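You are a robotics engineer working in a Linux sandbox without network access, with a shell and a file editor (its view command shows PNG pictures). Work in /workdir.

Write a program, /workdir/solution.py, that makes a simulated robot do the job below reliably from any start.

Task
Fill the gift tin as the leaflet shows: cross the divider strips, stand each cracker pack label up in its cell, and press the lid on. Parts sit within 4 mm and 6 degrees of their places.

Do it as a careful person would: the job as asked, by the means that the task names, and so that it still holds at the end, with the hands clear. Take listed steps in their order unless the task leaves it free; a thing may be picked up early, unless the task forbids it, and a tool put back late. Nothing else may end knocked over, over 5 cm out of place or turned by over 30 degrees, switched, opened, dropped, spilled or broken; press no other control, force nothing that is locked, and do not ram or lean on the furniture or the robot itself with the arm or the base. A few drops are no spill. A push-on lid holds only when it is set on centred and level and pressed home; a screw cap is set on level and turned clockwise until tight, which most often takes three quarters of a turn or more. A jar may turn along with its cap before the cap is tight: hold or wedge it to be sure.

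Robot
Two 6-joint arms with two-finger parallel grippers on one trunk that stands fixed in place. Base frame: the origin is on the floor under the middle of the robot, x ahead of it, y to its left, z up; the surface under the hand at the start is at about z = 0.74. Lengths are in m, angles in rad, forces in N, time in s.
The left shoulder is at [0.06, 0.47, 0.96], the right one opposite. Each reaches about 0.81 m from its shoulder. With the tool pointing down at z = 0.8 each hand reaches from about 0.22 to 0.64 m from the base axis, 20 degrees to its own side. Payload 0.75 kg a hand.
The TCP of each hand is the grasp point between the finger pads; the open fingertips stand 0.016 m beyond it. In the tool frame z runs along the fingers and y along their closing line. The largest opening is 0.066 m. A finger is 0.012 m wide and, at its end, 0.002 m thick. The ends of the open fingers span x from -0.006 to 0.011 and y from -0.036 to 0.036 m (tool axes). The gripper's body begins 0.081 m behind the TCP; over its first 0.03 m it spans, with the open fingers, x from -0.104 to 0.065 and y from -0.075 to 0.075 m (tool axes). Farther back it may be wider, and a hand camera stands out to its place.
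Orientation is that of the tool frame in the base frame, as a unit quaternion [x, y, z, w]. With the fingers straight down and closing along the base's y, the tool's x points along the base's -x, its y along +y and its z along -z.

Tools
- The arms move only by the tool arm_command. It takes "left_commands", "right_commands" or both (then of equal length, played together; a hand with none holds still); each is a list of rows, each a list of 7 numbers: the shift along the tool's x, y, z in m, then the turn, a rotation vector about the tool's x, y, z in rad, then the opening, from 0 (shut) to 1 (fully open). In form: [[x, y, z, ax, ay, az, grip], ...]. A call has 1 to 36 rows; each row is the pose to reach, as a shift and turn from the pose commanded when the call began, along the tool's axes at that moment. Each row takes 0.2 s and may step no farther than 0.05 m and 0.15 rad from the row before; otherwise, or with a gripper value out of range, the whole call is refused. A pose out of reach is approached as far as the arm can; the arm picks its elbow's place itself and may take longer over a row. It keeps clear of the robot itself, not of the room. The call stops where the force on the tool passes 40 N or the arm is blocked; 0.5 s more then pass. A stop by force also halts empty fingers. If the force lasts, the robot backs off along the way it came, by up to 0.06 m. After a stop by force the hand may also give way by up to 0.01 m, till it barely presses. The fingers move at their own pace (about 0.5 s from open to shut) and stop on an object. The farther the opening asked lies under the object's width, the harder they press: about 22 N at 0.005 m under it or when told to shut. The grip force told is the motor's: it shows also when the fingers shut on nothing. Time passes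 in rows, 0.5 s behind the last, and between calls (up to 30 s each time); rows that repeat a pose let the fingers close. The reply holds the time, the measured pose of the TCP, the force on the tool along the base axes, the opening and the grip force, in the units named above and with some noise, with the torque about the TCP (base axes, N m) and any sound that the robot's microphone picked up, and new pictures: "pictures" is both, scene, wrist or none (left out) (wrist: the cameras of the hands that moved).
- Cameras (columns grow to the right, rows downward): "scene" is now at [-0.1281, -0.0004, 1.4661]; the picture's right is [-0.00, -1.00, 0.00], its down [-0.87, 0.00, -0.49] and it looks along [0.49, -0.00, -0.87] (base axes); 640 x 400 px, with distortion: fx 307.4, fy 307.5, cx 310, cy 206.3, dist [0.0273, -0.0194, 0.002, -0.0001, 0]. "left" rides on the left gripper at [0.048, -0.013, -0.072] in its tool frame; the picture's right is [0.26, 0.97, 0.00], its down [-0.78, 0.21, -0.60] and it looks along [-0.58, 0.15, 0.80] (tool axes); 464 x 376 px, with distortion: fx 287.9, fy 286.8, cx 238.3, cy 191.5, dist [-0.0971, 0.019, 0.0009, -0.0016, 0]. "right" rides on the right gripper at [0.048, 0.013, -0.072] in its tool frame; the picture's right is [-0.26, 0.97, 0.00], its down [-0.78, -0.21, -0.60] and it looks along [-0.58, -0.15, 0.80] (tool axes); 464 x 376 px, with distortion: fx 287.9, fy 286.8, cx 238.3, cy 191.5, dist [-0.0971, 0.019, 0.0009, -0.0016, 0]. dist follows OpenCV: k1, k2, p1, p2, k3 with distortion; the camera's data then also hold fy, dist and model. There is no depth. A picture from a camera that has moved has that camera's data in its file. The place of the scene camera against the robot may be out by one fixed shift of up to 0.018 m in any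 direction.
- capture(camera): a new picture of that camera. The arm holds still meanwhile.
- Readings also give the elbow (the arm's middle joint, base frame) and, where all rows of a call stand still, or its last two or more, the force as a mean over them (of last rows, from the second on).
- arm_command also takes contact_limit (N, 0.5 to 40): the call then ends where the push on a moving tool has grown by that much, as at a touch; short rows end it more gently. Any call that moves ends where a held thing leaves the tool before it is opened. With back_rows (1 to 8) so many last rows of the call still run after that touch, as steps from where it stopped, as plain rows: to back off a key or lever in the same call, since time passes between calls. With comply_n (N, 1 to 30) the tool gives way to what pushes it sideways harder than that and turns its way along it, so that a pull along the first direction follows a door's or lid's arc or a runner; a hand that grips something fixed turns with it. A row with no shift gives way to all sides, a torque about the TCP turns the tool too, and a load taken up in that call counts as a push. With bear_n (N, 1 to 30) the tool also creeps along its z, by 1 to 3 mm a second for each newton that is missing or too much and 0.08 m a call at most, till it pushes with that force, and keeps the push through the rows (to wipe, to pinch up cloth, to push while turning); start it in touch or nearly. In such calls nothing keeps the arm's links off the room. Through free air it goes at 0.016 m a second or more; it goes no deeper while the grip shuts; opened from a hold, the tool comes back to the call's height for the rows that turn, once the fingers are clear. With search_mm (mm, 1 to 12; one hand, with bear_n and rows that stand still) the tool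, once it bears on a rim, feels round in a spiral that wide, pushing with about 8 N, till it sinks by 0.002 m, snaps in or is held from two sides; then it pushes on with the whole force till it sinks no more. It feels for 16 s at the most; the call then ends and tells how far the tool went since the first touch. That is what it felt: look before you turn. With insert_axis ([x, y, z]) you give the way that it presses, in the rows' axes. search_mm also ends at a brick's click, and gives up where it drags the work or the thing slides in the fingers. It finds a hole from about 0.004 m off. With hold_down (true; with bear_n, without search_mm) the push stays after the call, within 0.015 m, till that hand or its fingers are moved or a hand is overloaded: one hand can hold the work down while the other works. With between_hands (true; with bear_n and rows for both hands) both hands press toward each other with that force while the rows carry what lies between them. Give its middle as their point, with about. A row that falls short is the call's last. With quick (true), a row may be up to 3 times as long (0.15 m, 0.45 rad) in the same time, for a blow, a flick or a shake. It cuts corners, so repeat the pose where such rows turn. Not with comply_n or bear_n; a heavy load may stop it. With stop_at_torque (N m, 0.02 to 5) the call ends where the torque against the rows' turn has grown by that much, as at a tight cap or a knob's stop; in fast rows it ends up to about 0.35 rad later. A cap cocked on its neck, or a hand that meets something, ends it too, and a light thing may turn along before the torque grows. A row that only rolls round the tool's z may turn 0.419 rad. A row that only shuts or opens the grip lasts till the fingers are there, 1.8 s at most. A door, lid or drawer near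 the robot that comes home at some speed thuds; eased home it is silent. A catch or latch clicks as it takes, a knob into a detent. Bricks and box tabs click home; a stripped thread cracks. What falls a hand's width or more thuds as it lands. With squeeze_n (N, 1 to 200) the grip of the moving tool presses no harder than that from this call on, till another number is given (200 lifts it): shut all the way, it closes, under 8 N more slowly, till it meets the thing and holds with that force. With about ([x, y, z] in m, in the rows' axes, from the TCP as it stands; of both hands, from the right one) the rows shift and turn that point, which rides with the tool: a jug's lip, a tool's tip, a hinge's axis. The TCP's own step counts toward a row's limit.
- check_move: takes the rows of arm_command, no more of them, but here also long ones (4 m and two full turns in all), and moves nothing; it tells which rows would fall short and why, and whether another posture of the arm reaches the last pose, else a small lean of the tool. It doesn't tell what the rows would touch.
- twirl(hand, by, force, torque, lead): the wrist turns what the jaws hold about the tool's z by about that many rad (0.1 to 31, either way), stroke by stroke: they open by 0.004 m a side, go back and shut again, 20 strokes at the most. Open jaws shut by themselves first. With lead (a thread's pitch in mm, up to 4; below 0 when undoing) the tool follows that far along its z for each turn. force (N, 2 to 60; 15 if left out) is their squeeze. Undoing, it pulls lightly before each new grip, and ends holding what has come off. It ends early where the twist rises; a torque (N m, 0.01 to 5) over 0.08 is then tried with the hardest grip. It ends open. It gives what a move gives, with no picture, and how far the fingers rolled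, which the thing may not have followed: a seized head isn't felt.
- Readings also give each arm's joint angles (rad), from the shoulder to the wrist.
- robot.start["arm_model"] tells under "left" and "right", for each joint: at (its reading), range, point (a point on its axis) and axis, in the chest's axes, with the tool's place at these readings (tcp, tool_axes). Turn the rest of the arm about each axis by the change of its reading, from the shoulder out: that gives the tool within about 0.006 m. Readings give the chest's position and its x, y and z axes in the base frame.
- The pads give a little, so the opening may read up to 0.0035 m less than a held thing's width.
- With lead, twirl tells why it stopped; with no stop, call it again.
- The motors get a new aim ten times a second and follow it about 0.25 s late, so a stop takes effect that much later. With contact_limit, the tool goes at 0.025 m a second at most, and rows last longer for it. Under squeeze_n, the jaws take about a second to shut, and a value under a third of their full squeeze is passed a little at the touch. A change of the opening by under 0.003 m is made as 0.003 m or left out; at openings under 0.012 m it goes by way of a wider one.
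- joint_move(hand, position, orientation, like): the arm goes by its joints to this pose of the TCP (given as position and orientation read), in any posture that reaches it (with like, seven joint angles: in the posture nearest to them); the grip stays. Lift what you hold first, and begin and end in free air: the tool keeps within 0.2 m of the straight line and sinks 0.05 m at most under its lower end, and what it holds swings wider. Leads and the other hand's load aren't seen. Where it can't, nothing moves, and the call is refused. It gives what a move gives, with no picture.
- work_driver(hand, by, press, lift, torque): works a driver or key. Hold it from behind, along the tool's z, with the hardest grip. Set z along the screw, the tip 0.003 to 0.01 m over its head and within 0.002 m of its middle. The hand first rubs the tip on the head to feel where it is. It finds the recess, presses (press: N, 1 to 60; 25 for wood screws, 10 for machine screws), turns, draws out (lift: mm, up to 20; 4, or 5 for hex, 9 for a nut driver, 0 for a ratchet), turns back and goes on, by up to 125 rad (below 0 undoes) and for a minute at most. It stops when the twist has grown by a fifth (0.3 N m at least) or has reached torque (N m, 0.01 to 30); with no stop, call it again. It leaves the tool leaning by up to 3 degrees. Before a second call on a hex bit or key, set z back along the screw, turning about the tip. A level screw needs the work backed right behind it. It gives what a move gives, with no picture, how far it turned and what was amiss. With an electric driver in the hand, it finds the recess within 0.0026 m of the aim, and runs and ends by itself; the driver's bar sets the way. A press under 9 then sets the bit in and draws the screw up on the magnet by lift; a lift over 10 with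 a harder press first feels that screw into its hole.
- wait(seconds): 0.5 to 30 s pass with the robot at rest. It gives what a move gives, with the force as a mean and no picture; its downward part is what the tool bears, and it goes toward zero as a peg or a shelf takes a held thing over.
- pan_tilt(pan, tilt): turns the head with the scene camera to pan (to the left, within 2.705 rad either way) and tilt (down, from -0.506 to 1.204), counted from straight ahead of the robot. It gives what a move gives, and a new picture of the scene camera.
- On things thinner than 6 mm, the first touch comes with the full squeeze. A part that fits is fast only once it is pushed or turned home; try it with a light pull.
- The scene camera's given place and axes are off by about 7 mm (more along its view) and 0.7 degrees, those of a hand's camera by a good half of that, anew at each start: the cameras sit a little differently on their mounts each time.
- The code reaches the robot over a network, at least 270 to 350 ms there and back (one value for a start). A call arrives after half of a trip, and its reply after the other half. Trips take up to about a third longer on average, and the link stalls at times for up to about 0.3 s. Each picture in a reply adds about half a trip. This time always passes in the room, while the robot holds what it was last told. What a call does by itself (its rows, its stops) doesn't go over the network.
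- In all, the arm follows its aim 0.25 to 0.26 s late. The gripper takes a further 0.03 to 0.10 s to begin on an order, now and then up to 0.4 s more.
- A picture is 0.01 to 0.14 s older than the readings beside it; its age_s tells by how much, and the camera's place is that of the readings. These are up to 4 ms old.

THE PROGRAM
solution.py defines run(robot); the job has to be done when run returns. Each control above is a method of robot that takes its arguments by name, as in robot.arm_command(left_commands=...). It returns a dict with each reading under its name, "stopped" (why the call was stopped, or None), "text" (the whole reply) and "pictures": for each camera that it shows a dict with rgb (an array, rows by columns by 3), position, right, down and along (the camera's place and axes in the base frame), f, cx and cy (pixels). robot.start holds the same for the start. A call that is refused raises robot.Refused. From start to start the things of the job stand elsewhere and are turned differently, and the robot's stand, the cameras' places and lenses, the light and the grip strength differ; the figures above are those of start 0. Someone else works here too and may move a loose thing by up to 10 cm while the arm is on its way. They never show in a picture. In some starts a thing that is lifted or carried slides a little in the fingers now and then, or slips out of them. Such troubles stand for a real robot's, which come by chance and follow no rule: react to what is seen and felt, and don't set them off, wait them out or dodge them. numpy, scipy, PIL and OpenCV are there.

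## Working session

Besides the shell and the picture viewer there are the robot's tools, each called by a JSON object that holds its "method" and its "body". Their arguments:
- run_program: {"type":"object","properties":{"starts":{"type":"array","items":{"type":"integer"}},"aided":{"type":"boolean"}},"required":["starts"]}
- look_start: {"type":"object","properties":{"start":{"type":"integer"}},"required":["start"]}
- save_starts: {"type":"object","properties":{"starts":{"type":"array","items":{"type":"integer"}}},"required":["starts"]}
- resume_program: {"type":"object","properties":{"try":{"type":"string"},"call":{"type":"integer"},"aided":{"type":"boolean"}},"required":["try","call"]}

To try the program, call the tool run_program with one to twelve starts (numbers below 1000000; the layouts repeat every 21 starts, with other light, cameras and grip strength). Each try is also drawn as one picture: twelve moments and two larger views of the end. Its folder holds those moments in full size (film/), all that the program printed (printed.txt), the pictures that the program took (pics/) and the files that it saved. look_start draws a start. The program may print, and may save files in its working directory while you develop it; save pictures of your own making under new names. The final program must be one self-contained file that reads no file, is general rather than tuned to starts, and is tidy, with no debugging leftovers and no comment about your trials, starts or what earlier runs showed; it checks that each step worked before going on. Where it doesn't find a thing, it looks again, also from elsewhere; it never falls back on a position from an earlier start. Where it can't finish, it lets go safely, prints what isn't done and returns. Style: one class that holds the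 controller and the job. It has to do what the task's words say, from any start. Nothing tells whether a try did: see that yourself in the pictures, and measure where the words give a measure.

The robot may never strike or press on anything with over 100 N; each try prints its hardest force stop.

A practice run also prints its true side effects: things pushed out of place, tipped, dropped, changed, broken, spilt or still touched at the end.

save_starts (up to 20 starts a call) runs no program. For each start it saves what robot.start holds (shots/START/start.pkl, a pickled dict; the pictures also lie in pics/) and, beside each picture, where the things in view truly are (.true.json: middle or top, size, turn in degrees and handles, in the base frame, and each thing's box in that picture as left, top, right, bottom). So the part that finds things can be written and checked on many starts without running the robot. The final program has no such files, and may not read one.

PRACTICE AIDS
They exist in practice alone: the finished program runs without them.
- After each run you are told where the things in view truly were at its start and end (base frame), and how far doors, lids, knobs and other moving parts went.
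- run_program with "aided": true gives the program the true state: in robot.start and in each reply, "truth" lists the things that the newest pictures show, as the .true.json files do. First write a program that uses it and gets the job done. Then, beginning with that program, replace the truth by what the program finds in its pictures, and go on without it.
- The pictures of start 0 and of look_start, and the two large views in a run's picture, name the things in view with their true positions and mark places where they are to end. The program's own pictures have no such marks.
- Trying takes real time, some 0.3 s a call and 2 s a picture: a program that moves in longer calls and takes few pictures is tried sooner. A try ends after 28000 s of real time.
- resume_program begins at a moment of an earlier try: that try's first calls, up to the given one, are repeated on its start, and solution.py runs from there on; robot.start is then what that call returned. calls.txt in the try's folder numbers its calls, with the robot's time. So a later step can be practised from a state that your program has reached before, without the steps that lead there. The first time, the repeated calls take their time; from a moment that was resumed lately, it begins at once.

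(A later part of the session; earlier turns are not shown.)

```bash
cd /workdir; cat src/c_survey.py src/d_core.py
```

```text
SHADES = {"table": (0.93, 0.93, 0.93), "navy": (0.4, 0.42, 0.66), "gold": (1.16, 0.94, 0.76), "card": (1.2, 1.03, 1.11),
          "wood": (0.85, 0.6, 0.45), "dark": (0.4, 0.35, 0.38), "leaf": (0.6, 0.8, 0.55)}


def tints(view):
    """The picture in multiples of the table's colour."""
    pixels = view.rgb[::3, ::3].reshape(-1, 3)
    red, green, blue = pixels.T
    table = pixels[(green > 1.04 * red) & (green < 1.35 * red) & (blue > 0.8 * green) & (blue < green) & (green > 70)]
    return view.rgb / (np.median(table, 0) if len(table) > 300 else GREEN)


def whiteness(view):
    """The view with pale card made bright and all that is coloured made dark."""
    colours = tints(view) * GREEN
    white = 2 * colours.min(2, keepdims=True) - colours.max(2, keepdims=True)
    return Record(**{**vars(view), "rgb": white.repeat(3, 2)})


def level_grid(centre, half, cell, height):
    steps = [np.arange(-round(extent / cell), round(extent / cell) + 1) * cell for extent in np.broadcast_to(half, 2)]
    x, y = np.meshgrid(centre[0] + steps[0], centre[1] + steps[1], indexing="ij")
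    return np.stack([x, y, np.full_like(x, height)], -1)


def peaks(scores, grid, least, apart):
    """The highest places of a map, best first, each at least `apart` from those before it."""
    scores, found = scores.copy(), []
    while scores.max() > least and len(found) < 12:
        best = np.unravel_index(scores.argmax(), scores.shape)
        found.append((float(scores[best]), best))
        scores[norm(grid - grid[best], axis=-1) < apart] = -np.inf
    return found


def label_scores(image, flavour, cell, blur):
    """How much each place of a top-down picture looks like the middle of a pack's top."""
    steps = np.arange(-0.03, 0.0301, cell)
    radius = np.hypot(*np.meshgrid(steps, steps))
    rings = np.array([PRINT, LABEL, FLAVOURS[flavour], CRACKER, (1, 1, 1)], np.float32)
    pattern = cv2.GaussianBlur(rings[np.digitize(radius, [0.0048, LABEL_RADIUS, PATCH_RADIUS, 0.0235])], (0, 0), blur / cell)
    mask = (radius < 0.0225).astype(np.float32) / np.sum(radius < 0.0225)
    colour = (pattern * mask[..., None]).sum((0, 1))
    pattern = pattern - colour
    mean = cv2.filter2D(image, -1, mask)
    variance = (cv2.filter2D(image ** 2, -1, mask) - mean ** 2).sum(2)
    match = sum(cv2.filter2D(image[..., c], -1, pattern[..., c] * mask) for c in range(3))
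    match /= np.sqrt(np.maximum(variance, 0.01) * (pattern ** 2 * mask[..., None]).sum())
    cast = norm(mean / np.maximum(mean.mean(2, keepdims=True), 0.1) - colour / colour.mean(), axis=2)
    return match - 2 * np.maximum(cast - 0.06, 0)


def find_packs(view, camera, centre, half, height, least=0.52):
    """The packs whose tops lie at this height, within `half` of `centre`, best first."""
    cell, blur = (0.0015, 0.002) if view.camera == "scene" else (0.001, 0.001)
    grid = level_grid(centre, np.add(half, 0.025), cell, height)
    points = carry(inv(camera), grid)
    image = sample(tints(view), project(view, points))
    scores = np.array([label_scores(image, flavour, cell, blur) for flavour in FLAVOURS])
    best = np.where(in_sight(view, points, 0) & np.all(np.abs(grid - centre)[..., :2] <= half, -1), scores.max(0), -1)
    return [Record(flavour=list(FLAVOURS)[scores[:, i, j].argmax()], top=grid[i, j], score=score)
            for score, (i, j) in peaks(best, grid, least, 0.042)]


def hue(colour):
    """The direction in which a colour departs from white, which glare doesn't change."""
    return unit(colour - unit(LABEL) * (unit(LABEL) @ colour))


def flavour_at(view, top):
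    """The flavour whose colour the pack with its top at this pose (camera frame) shows around its label."""
    points = carry(top, ring((LABEL_RADIUS + PATCH_RADIUS) / 2, Z, 24)[:, :3])
    colour = np.mean(sample(tints(view), project(view, points[in_sight(view, points, 0)])), 0)
    return max(FLAVOURS, key=lambda flavour: hue(colour) @ hue(FLAVOURS[flavour]))


def pack_skin():
    """Points on a pack (frame of its top), their normals, and what shows there: 0 the flavour, 1 cracker, 2 the label."""
    found = []
    for depth, kind in ((0.005, 1), (0.015, 0), (0.026, 0), (0.039, 0), (0.049, 1)):
        found += [[*(PACK_RADIUS * out - depth * Z), *out, kind] for out in ring(1, Z, 20)[:, :3]]
    for radius, end, kind in ((0.0075, 1, 2), (0.0135, 1, 0), (0.0175, 1, 0), (0.008, -1, 1), (0.018, -1, 1)):
        found += [[*(radius * out - (end < 0) * PACK_HEIGHT * Z), *(end * Z), kind] for out in ring(1, Z, 10)[:, :3]]
    return np.array(found)


def skin_map(view, flavour):
    """How much each pixel looks like the flavour's wrapper, like cracker, and like the white label."""
    hue, saturation, value = np.moveaxis(cv2.cvtColor((tints(view) / LABEL).astype(np.float32), cv2.COLOR_RGB2HSV), 2, 0)
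    coloured = np.clip((saturation - 0.08) / 0.1, 0, 1)
    layers = [coloured * np.exp(-(wrap(hue - middle, 360) / width) ** 2) for middle, width in (HUES[flavour], HUES["cracker"])]
    return cv2.GaussianBlur(np.dstack(layers + [(1 - coloured) * (value > 0.6)]).astype(np.float32), (0, 0), 1)


def lying_axes(upward):
    """Rotations that point a pack's label along these directions and keep its y level."""
    z = upward / norm(upward, axis=-1, keepdims=True)
    y = np.cross(Z + 1e-6 * X, z)
    y /= norm(y, axis=-1, keepdims=True)
    return np.stack([np.cross(y, z), y, z], -1)


def fit_pack(sights, flavour, near, tops):
    """How a pack lies about `near`, clear of those at `tops`, and how well that suits the (view, camera) pairs."""
    random, skin = np.random.default_rng(0), pack_skin()
    maps = [skin_map(view, flavour) for view, _ in sights]

    def scores(draws):
        turned, total = lying_axes(draws[:, 3:]).swapaxes(1, 2), 0
        points, normals = draws[:, None, :3] + (skin[:, :3] + PACK_HEIGHT / 2 * Z) @ turned, skin[:, 3:6] @ turned
        for (view, camera), shades in zip(sights, maps):
            toward = camera[:3, 3] - points
            facing = np.clip(3 * (normals * toward).sum(2) / norm(toward, axis=2) - 0.3, 0, 1)
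            local = carry(inv(camera), points)
            answer = sample(shades, project(view, local))[:, np.arange(len(skin)), skin[:, 6].astype(int)]
            total += (np.where(in_sight(view, local), answer, 0.3) * facing).sum(1) / facing.sum(1)
        apart = norm(draws[:, None, :3] + PACK_HEIGHT / 2 * Z - np.reshape(tops, (-1, 3)), axis=2) > 0.042
        return total / len(sights) * apart.all(1)

    draws = np.r_[near, 0, 0, 0] + random.normal(size=(3000, 6)) * [0.014, 0.014, 0.02, 1, 1, 1]
    for size in np.geomspace(1, 0.08, 9):
        draws[:, 2] = np.maximum(draws[:, 2], TABLE + PACK_RADIUS)
        marks = scores(draws)
        seeds = draws[np.argsort(-marks)[:20]]
        seeds[:, 3:] /= norm(seeds[:, 3:], axis=1, keepdims=True)
        seeds = np.vstack([seeds, seeds[:5] * [1, 1, 1, -1, -1, -1]])
        draws = np.vstack([seeds, seeds.repeat(20, 0) + size * random.normal(size=(500, 6)) * np.repeat([0.006, 0.25], 3)])
    best = seeds[:20].mean(0) if np.ptp(seeds[:20, 3:], axis=0).max() < 0.5 else seeds[0]
    pose = frame(lying_axes(best[3:]), best[:3]) @ shift(PACK_HEIGHT / 2 * Z)
    return Record(flavour=flavour, score=marks.max(), middle=best[:3], pose=pose)


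def wrapper_spots(view, camera, flavour):
    """Places a little above the table at which the picture shows a patch of the flavour's wrapper."""
    grid = level_grid(BENCH_MIDDLE, BENCH_HALF, 0.003, TABLE + 0.04)
    points = carry(inv(camera), grid)
    shares = cv2.blur(sample(skin_map(view, flavour)[..., 0], project(view, points)) * in_sight(view, points), (11, 11))
    return [grid[place] for _, place in peaks(shares, grid, 0.15, 0.045)]


def shade_shares(image):
    """For each pixel, how far it belongs to each of the SHADES."""
    def features(colour):
        brightness = np.maximum(colour.mean(-1, keepdims=True), 0.05)
        return np.concatenate([colour / brightness, 0.15 * np.log(brightness)], -1)
    gaps = ((features(image)[..., None, :] - features(np.array(list(SHADES.values()), np.float32))) ** 2).sum(-1)
    weights = np.exp((gaps.min(-1, keepdims=True) - gaps) / 0.004)
    return weights / weights.sum(-1, keepdims=True)


def square(x, y):
    return np.maximum(np.abs(x), np.abs(y))


# What each thing looks like from the head: (height, where in its own frame, weights of the shades there).
LOOKS = {
    "tin": [(TIN_HEIGHT, lambda x, y: square(x, y) < 0.082, {"gold": 0.4, "card": 0.2, "wood": 0.2, "leaf": 0.2, "navy": -0.6}),
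            (0.052, lambda x, y: (abs(x + TIN_OUTER) < 0.003) & (abs(y) < 0.088), {"navy": 0.25}),
            (0.022, lambda x, y: (abs(x + TIN_OUTER) < 0.003) & (abs(y) < 0.088), {"navy": 0.15}),
            (TIN_HEIGHT, lambda x, y: (abs(square(x, y) - 0.099) < 0.006) & (x > -0.08), {"table": 0.2})],
    "lid": [(0.056, lambda x, y: abs(square(x, y) - 0.075) < 0.02, {"navy": 1.0}),
            (0.056, lambda x, y: (abs(square(x, y) - 0.105) < 0.008) & (x > -0.08), {"navy": -0.5})],
    "rack": [(0.01, lambda x, y: (abs(x) < 0.07) & (abs(y) < 0.06), {"wood": 0.9, "card": 0.2, "gold": 0.3}),
             (0.03, lambda x, y: (abs(x) < STRIP_HALF) & (abs(abs(abs(y) - RACK_PITCH) - RACK_PITCH / 2) < 0.003),
              {"card": 0.5, "table": -0.2}),
             (0.0, lambda x, y: abs(np.maximum(abs(x) - 0.105, abs(y) - 0.08)) < 0.008, {"table": 0.2})],
}
ROUGHLY = scatter(0.007, [0.015, 0.015, 0.06])
BENCH_MIDDLE, BENCH_HALF = np.array([0.48, -0.02, 0]), np.array([0.31, 0.6])


def outlines(view, camera, thing, model, last_yaw):
    """Rough poses at which the thing may stand on the table, best first, each turned as little from `last_yaw` as can be."""
    def misfit(pose):
        fit = fit_model(view, inv(camera) @ pose, model, ROUGHLY)
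        return -fit.merit if fit else np.inf

    cell, image = 0.004, shade_shares(tints(view))
    x, y = np.moveaxis(level_grid((0, 0), 0.16, cell, 0)[..., :2], -1, 0)
    period = np.pi if thing == "rack" else np.pi / 2
    yaws = np.arange(-period / 2, period / 2, 0.07)
    scores = 0
    for height, where, weights in LOOKS[thing]:
        grid = level_grid(BENCH_MIDDLE, BENCH_HALF, cell, TABLE + height)
        shaded = image @ np.array([weights.get(shade, 0) for shade in SHADES], np.float32)
        shaded = sample(shaded, project(view, carry(inv(camera), grid)))
        masks = [where(x * np.cos(yaw) + y * np.sin(yaw), y * np.cos(yaw) - x * np.sin(yaw)) for yaw in yaws]
        scores += np.array([cv2.filter2D(shaded, -1, mask / mask.sum(), borderType=cv2.BORDER_CONSTANT) for mask in masks])
    found = peaks(scores.max(0), grid, max(0.3, 0.75 * scores.max()), 0.03)[:3]
    yaws = last_yaw + wrap(yaws - last_yaw, period)
    return sorted((upright([*grid[i, j, :2], TABLE + LID_ON_BLOCK * (thing == "lid")], yaws[scores[:, i, j].argmax()])
                   for _, (i, j) in found), key=misfit)


# Where each unknown lies in the calibration filter's state.
SLOTS = {"left": slice(0, 15), "right": slice(15, 30), "scene": slice(30, 36),
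         "tin": slice(36, 40), "rack": slice(40, 44), "lid": slice(44, 48), "pack": slice(48, 52)}
CLEAR_HEIGHT, PLATE_EDGE, PLATE_TOP, SEALER_EDGE = 0.82, 0.172, 0.833, 0.58
BLOCK_HALF, RACK_HALF = 0.045, np.array([STRIP_HALF, 0.062])
PACK_GRIP_DEPTH, PACK_LIFT, PACK_RELEASE, PACK_SQUEEZE = 0.007, 0.078, 0.0535, 12
STRIP_GRIP_DEPTH, STRIP_LIFT, STRIP_ASKEW, LID_CARRY = 0.018, 0.072, 0.28, 0.895
MOST_SETBACKS = 6
SHUT = 0.0005
GRIP_WIDTHS = {"strip": (SHUT, 0.005), "wall": (SHUT, 0.006), "pack": (0.044, 0.056), "lid": (0.015, 0.028)}


class GiftTinJob:
    """Controls both arms and the cameras, and does the job with them."""

    def __init__(self, robot):
        self.robot = robot
        self.reading = robot.start
        self.aim = {hand: self.joints(hand) for hand in HANDS}
        self.adrift = {hand: np.inf for hand in HANDS}
        self.opening = {hand: WIDEST for hand in HANDS}
        lag = np.array([[0, 0, 2.2, 0], [0, -2.9, 3.5, 1.6], [0, -2.3, 3, 1], [0, -7, 2.5, 1],
                        [0, -4, 3, 1], [0, 0, 3, 0]]) / 1000
        doubt = np.array([[0.5, 0, 1, 0], [2, 0.4, 2, 0.3], [1, 0.4, 1.5, 0.2], [1, 2, 1, 1],
                          [1, 2, 1, 1], [1, 0, 1, 0]]) / 1000
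        self.lag = {hand: lag.copy() for hand in HANDS}
        self.lag_spread = {hand: np.array([np.diag(row ** 2) for row in doubt]) for hand in HANDS}
        self.mount = {hand: camera_mount(hand) for hand in HANDS}
        self.mount_fits = {hand: [] for hand in HANDS}
        arm = [0.025, 0.012, 0.012, 0.04, 0.035, 0.035] + [0.004] * 6 + [0.003] * 3
        self.state = np.zeros(52)
        self.spread = np.diag(np.array(arm + arm + [0.012] * 6 + [0.001] * 16) ** 2)
        self.load = {hand: None for hand in HANDS}
        self.scene = None
        self.block = None
        self.berth = None
        self.packs = []
        self.refuted = []
        self.racked = list(range(4))
        self.slots_up = {}
        self.seated = 0
        self.filled = {}
        self.covered = False
        self.snapped = False
        self.closed = False
        self.setbacks = 0
        self.random = np.random.default_rng(0)

    def call(self, control, **arguments):
        """Uses one of the robot's controls, keeps its readings and listens for the lid."""
        self.reading = {**self.reading, **getattr(self.robot, control)(**arguments)}
        self.snapped |= "snap" in self.reading["text"]

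    # The arms.

    def joints(self, hand):
        """The joint angles as read, refined by the finer reading of the tool's position."""
        q = np.delete(self.reading[hand + "_joint angles"], 2)
        slopes = jacobian(hand, q)[:3]
        miss = self.reading[hand + "_position"] - links(hand, q)[0][:3, 3]
        return q + slopes.T @ np.linalg.solve(slopes @ slopes.T + 0.04 * np.eye(3), miss)

    def arm_base(self, hand, state):
        return shift(SHOULDER[hand]) @ twist(state[SLOTS[hand]][6:12]) @ shift(-SHOULDER[hand])

    def tool(self, hand, q=None, state=None):
        """Where the tool truly is at joint readings q, as far as the calibration tells."""
        state = self.state if state is None else state
        q = self.joints(hand) if q is None else q
        return self.arm_base(hand, state) @ links(hand, q + state[SLOTS[hand]][:6])[0]

    def solve(self, hand, pose, near=None, margin=0.0):
        """The joint readings at which the tool truly is at `pose`, or None."""
        q = joints_for(hand, inv(self.arm_base(hand, self.state)) @ pose, near)
        q = None if q is None else q - self.state[SLOTS[hand]][:6]
        return q if within_limits(q, margin) else None

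    def lag_terms(self, hand, q, heading):
        torques = weight_torques(hand, q)
        return np.column_stack([np.ones(6), torques, heading, heading * np.abs(torques)])

    def lead(self, hand, q, heading):
        """The command that brings the soft joints to q against their weight and friction."""
        return q + (self.lag[hand] * self.lag_terms(hand, q, heading)).sum(1)

    def learn_lag(self, hand, aim, heading):
        q = self.joints(hand)
        noises = np.array([1.2, 1.5, 3, 3, 3, 3]) / 1000
        for joint, terms in enumerate(self.lag_terms(hand, q, heading)):
            miss = aim[joint] - q[joint] - self.lag[hand][joint] @ terms
            if abs(heading[joint]) == 1 and abs(miss) < 0.015:
                spread = self.lag_spread[hand][joint] + np.diag([0.0003, 0, 0.0003, 0]) ** 2
                gain = spread @ terms / (terms @ spread @ terms + noises[joint] ** 2)
                self.lag[hand][joint] += gain * miss
                self.lag_spread[hand][joint] = spread - np.outer(gain, terms @ spread)

    def jump(self, hand, q):
        """Goes to q by the robot's own joint move, after which the commanded pose is known exactly."""
        aim = self.lead(hand, q, np.zeros(6))
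        pose = links(hand, aim)[0]
        self.call("joint_move", hand=hand, position=pose[:3, 3].tolist(), like=np.insert(aim, 2, 0).tolist(),
                  orientation=Rotation.from_matrix(pose[:3, :3]).as_quat().tolist())
        self.aim[hand], self.adrift[hand] = aim, 0

    def send(self, hand, aims, **options):
        """Commands these joint angles one after the other; tells whether all of them were run."""
        steps = [self.aim[hand]]
        for aim in aims:
            step = untwist(inv(links(hand, steps[-1])[0]) @ links(hand, aim)[0])
            count = int(max(norm(step[:3]) / 0.04, norm(step[3:]) / 0.12)) + 1
            steps += list(np.linspace(steps[-1], aim, count + 1)[1:])
        steps = steps[1:]
        while steps:
            origin, rows = inv(links(hand, self.aim[hand])[0]), []
            while steps and len(rows) < 36 and (not rows or norm(rows[-1][3:6]) < 1.9):
                self.aim[hand] = steps.pop(0)
                rows.append([*untwist(origin @ links(hand, self.aim[hand])[0]).tolist(), self.opening[hand] / WIDEST])
            self.call("arm_command", **{hand + "_commands": rows}, **options)
            self.adrift[hand] += 1
            if self.reading["stopped"] or "out of reach" in self.reading["text"]:
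                self.aim[hand], self.adrift[hand] = self.joints(hand), np.inf
                return False
        return True

    def follow(self, hand, path, free=True, **options):
        """Takes the joints along `path`, leading each by its friction, and leaves them at rest."""
        path = np.vstack([self.joints(hand), path])
        headings = np.clip(np.gradient(path, axis=0) * len(path) / 0.002, -1, 1)
        aims = [self.lead(hand, q, heading) for q, heading in zip(path, headings)]
        done = self.send(hand, aims + [aims[-1]] * 2 + [self.lead(hand, path[-1], np.zeros(6))], **options)
        if done and free and self.adrift[hand] < np.inf:
            self.learn_lag(hand, aims[-1], headings[-1])
        return done

    def route(self, hand, poses, near=None, margin=0.0):
        """The joint readings that take the tool through these poses, or None where the arm can't follow."""
        path = []
        for pose in poses:
            near = self.solve(hand, pose, near, margin)
            if near is None or (path and np.abs(near - path[-1]).max() > 0.8):
                return None
            path.append(near)

    def settle(self, hand, pose, tolerance, free):
        """Corrects the tool's pose until it lies within `tolerance` of `pose`."""
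        for _ in range(5):
            miss = untwist(inv(pose) @ self.tool(hand))
            if norm(miss[:2]) < tolerance and abs(miss[2]) < 1.5 * tolerance and norm(miss[3:]) < 14 * tolerance:
                break
            self.glide(hand, pose, free=free)

    def glide(self, hand, pose, step=0.012, tolerance=None, free=True):
        """Moves the tool in a straight line to `pose`, by `step` a row."""
        start = self.tool(hand)
        change = untwist(inv(start) @ pose)
        shares = eased(max(norm(change[:3]), 0.2 * norm(change[3:])) / step)
        path = self.route(hand, between(start, pose, shares), self.joints(hand))
        require(path is not None, f"the {hand} arm can't reach along its way")
        require(self.follow(hand, path, free), f"the {hand} arm was stopped")
        if tolerance:
            self.settle(hand, pose, tolerance, free)

    def sinks_to(self, hand, pose):
        """Lowers the tool to `pose`, in a second go if the joints stick; tells whether it got there."""
        for _ in range(2):
            self.glide(hand, pose, 0.005, free=False)
            if self.tool(hand)[2, 3] < pose[2, 3] + 0.004:
                return True
        return False

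    def work_down(self, hand, pose):
        """Lowers the tool to `pose` in short steps, each correcting the last; tells whether nothing caught."""
        drift, miss = np.zeros(3), (self.tool(hand) - pose)[:3, 3]
        while miss[2] > 0.0025:
            goal = max(-0.0015, miss[2] - (0.006 if miss[2] > 0.02 else 0.009))
            self.glide(hand, shift(goal * Z - drift) @ pose, 0.002, free=False)
            before, miss = miss, (self.tool(hand) - pose)[:3, 3]
            drift = np.clip(drift + 0.6 * miss * [1, 1, 0], -0.0015, 0.0015)
            if before[2] - miss[2] < 0.0012:
                break
        return miss[2] < 0.004

    def body(self, hand):
        """Points on the hand and on what it holds, in the tool frame."""
        load, points = self.load[hand], hand_points(WIDEST)
        return np.vstack([points, carry(load.pose, SHAPES[load.kind])]) if load else points

    def altitude(self, pose, body):
        """How far the body at `pose` stays above the height that clears all things on the table."""
        points = carry(pose, body)
        beside = (points[:, 0] < PLATE_EDGE + 0.01) | (points[:, 1] > SEALER_EDGE)
        return (points[:, 2] - CLEAR_HEIGHT - 0.03 * beside).min()

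    def swing(self, hand, q):
        """Goes to q along a straight line of the joints, arched so that the hand and its load stay high."""
        require(q is not None, f"the {hand} arm can't reach its goal")
        lift = np.eye(6)[1]
        if self.joints(hand)[4] * q[4] < 0:
            self.swing(hand, self.joints(hand) - 0.3 * lift)
            self.jump(hand, q - 0.35 * lift)
        start, body = self.joints(hand), self.body(hand)
        span = np.abs(q - start)
        if span.max() < 0.02:
            return
        shares = eased(max(span[3:].max() / 0.11, span[:3].max() / 0.06))
        least = min(0.01, *(self.altitude(self.tool(hand, end), body) for end in (start, q))) - 0.002
        for arch in np.arange(0, 0.7, 0.04):
            path = start + np.outer(shares, q - start) - arch * np.outer(np.sin(np.pi * shares), lift)
            if min(self.altitude(self.tool(hand, step), body) for step in path) >= least:
                break
        require(self.follow(hand, path), f"the {hand} arm was stopped")
        if self.adrift[hand] > 12:
            self.jump(hand, q)

    def squeeze(self, hand, opening, force=200):
        self.opening[hand] = opening
        self.send(hand, [self.aim[hand]] * (3 if force == 200 else 7), squeeze_n=force)
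        return self.reading[hand + "_opening"]

    def parking(self, hand):
        return joints_for(hand, frame(axes(-Z, Y), [0.3, -0.47 * SIDE[hand], 1.05]))

    def park(self, hand):
        self.swing(hand, self.parking(hand))

    # The cameras and their calibration.

    def picture(self, camera):
        self.call("capture", camera=camera)
        return self.view(camera, self.reading)

    def view(self, camera, reading):
        view = view_of(reading["pictures"][camera])
        view.camera = camera
        if camera in HANDS:
            view.q, opening = self.joints(camera), reading[camera + "_opening"]
            if opening > WIDEST - 0.002 and len(self.mount_fits[camera]) < 5:
                self.calibrate_mount(view, opening)
            view.hidden = finger_wedges(self.mount[camera], opening)
        else:
            view.hidden = [shadow(carry(inv(self.camera(view)), list(product((0, PLATE_EDGE), (-0.6, 0.6), [PLATE_TOP]))))]
        for hand in set(HANDS) - {camera}:
            parts = [carry(inv(self.camera(view)) @ self.tool(hand), part) for part in hand_parts(reading[hand + "_opening"])]
            view.hidden += [shadow(part) for part in parts if part[:, 2].min() > 0.03]
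        return view

    def behind_loads(self, view):
        """The view without what the hands' loads hide."""
        loads = [carry(inv(self.camera(view)) @ self.tool(hand) @ load.pose, SHAPES[load.kind])
                 for hand, load in self.load.items() if load]
        shadows = [shadow(points) for points in loads if points[:, 2].min() > 0.01]
        return Record(**{**vars(view), "hidden": view.hidden + shadows})

    def calibrate_mount(self, view, opening):
        """Finds how the camera sits on the gripper from the outline of the fingers."""
        built = camera_mount(view.camera)
        spread = adjoint(built) @ scatter(0.004, 0.005) @ adjoint(built).T
        fit = fit_model(view, inv(built), lambda eye: finger_edges(opening), spread)
        if fit and fit.share > 0.7:
            fits = self.mount_fits[view.camera]
            fits.append((fit.merit, untwist(inv(fit.pose @ built))))
            self.mount[view.camera] = built @ twist(max(fits, key=lambda entry: entry[0])[1])

    def camera(self, view, state=None):
        state = self.state if state is None else state
        errors = state[SLOTS[view.camera]]
        if view.camera == "scene":
            return view.stated @ twist(errors)
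        return self.tool(view.camera, view.q, state) @ frame(turn(errors[12:])) @ self.mount[view.camera]

    def place(self, thing, state=None):
        values = (self.state if state is None else state)[SLOTS[thing]]
        return upright(values[:3], values[3])

    def loosen(self, thing, position, yaw, pose=None):
        """Tells the filter that the thing may have moved by so much, or that it now lies about at `pose`."""
        slot = SLOTS[thing]
        if pose is not None:
            self.state[slot] = [*pose[:3, 3], yaw_of(pose)]
            self.spread[slot, :] = self.spread[:, slot] = 0
        self.spread[slot, slot] += np.diag([position, position, 0 if pose is None else 0.0004, yaw]) ** 2

    def expected(self, view, thing, state):
        """The thing's pose as the camera should see it, and how that depends on the filter's state."""
        pose = inv(self.camera(view, state)) @ self.place(thing, state)
        slopes = np.zeros((6, len(state)))
        for index in np.r_[SLOTS[view.camera], SLOTS[thing]]:
            other = state + 1e-5 * np.eye(len(state))[index]
            slopes[:, index] = untwist(inv(self.camera(view, other) @ pose) @ self.place(thing, other)) / 1e-5
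        return pose, slopes

    def see(self, view, thing, model, share=0.6, rough=None):
        """Fits the thing's edges in the picture and corrects its place and the calibration by that.

        With `rough`, the thing is sought anew about that pose, as this view has it.
        """
        guess, slopes = self.expected(view, thing, self.state)
        if rough is not None:
            guess = inv(self.camera(view)) @ rough
        lever = adjoint(inv(guess))
        play = lever @ scatter(0.0004, 0.002) @ lever.T
        spread = 1.5 * slopes @ self.spread @ slopes.T + 2 * play + scatter([0.003, 0.003, 0.0005], [0.002, 0.002, 0.02])
        fit = fit_model(view, guess, model, spread if rough is None else ROUGHLY)
        if fit is None or fit.share < share or fit.hits.sum() < 20:
            return None
        if rough is not None:
            self.loosen(thing, 0.1, 0.1, rough)
            guess, slopes = self.expected(view, thing, self.state)
        noise = inv(fit.information / 6 + 10 * np.eye(6)) + play
        miss = untwist(inv(guess) @ fit.pose)
        if miss @ np.linalg.solve(slopes @ self.spread @ slopes.T + noise, miss) > 20:
            self.loosen(thing, 0.01, 0.05)
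        state = self.state
        for _ in range(3):
            guess, slopes = self.expected(view, thing, state)
            gain = self.spread @ slopes.T @ inv(slopes @ self.spread @ slopes.T + noise)
            state = self.state + gain @ (untwist(inv(guess) @ fit.pose) + slopes @ (state - self.state))
        self.state, self.spread = state, self.spread - gain @ slopes @ self.spread
        self.spread = (self.spread + self.spread.T) / 2
        return fit

    def see_load(self, view, hand, model, spread, share=0.6):
        """Fits the hand's load in the picture and corrects how it lies in the hand."""
        to_camera = inv(self.camera(view)) @ self.tool(hand)
        fit = fit_model(view, to_camera @ self.load[hand].pose, model, spread)
        if fit is None or fit.share < share or fit.hits.sum() < 20:
            return None
        self.load[hand].pose = inv(to_camera) @ fit.pose
        return fit

    def viewpoint(self, hand, target, toward, distance, roll=None, avoid=()):
        """Joint angles at which the hand's camera looks at `target` from about the direction `toward`."""
        now, choices = self.joints(hand), []
        offset = inv(self.mount[hand] @ frame(turn(X, 0.1)))
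        for azimuth in np.arange(0, 2 * np.pi, np.pi / 8):
            for slant in (0.05, 0.3, 0.5, 0.7, 0.9, 1.05):
                side = turn(Z, azimuth) @ turn(Y, slant) @ Z
                for reach in distance * np.array([1, 1.25, 1.6]):
                    cost = 3 * norm(side - unit(toward)) + 2 * (reach / distance - 1) + 2 * self.whim()
                    choices += [(cost, side, reach)]
        best = (np.inf, None)
        for cost, side, reach in sorted(choices, key=lambda choice: choice[0]):
            if cost > best[0]:
                break
            for spin in np.arange(0, 2 * np.pi, np.pi / 8):
                pose = frame(axes(-side, turn(Z, spin) @ Y), target + side * reach) @ offset
                q = self.solve(hand, pose, margin=0.06)
                if q is None or q[4] < 0.25 or abs(q[3]) > 1.3 or pose[2, 2] > -0.35:
                    continue
                body = carry(pose, hand_points(WIDEST))
                if self.altitude(pose, hand_points(WIDEST)) < 0.035 or (
                        len(avoid) and norm(body[:, None] - avoid, axis=2).min() < 0.06):
                    continue
                total = cost + 0.3 * abs(q[3]) + 0.25 * abs(q[5] - (now[5] if roll is None else roll))
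                best = min(best, (total, q), key=lambda entry: entry[0])
        return best[1]
```

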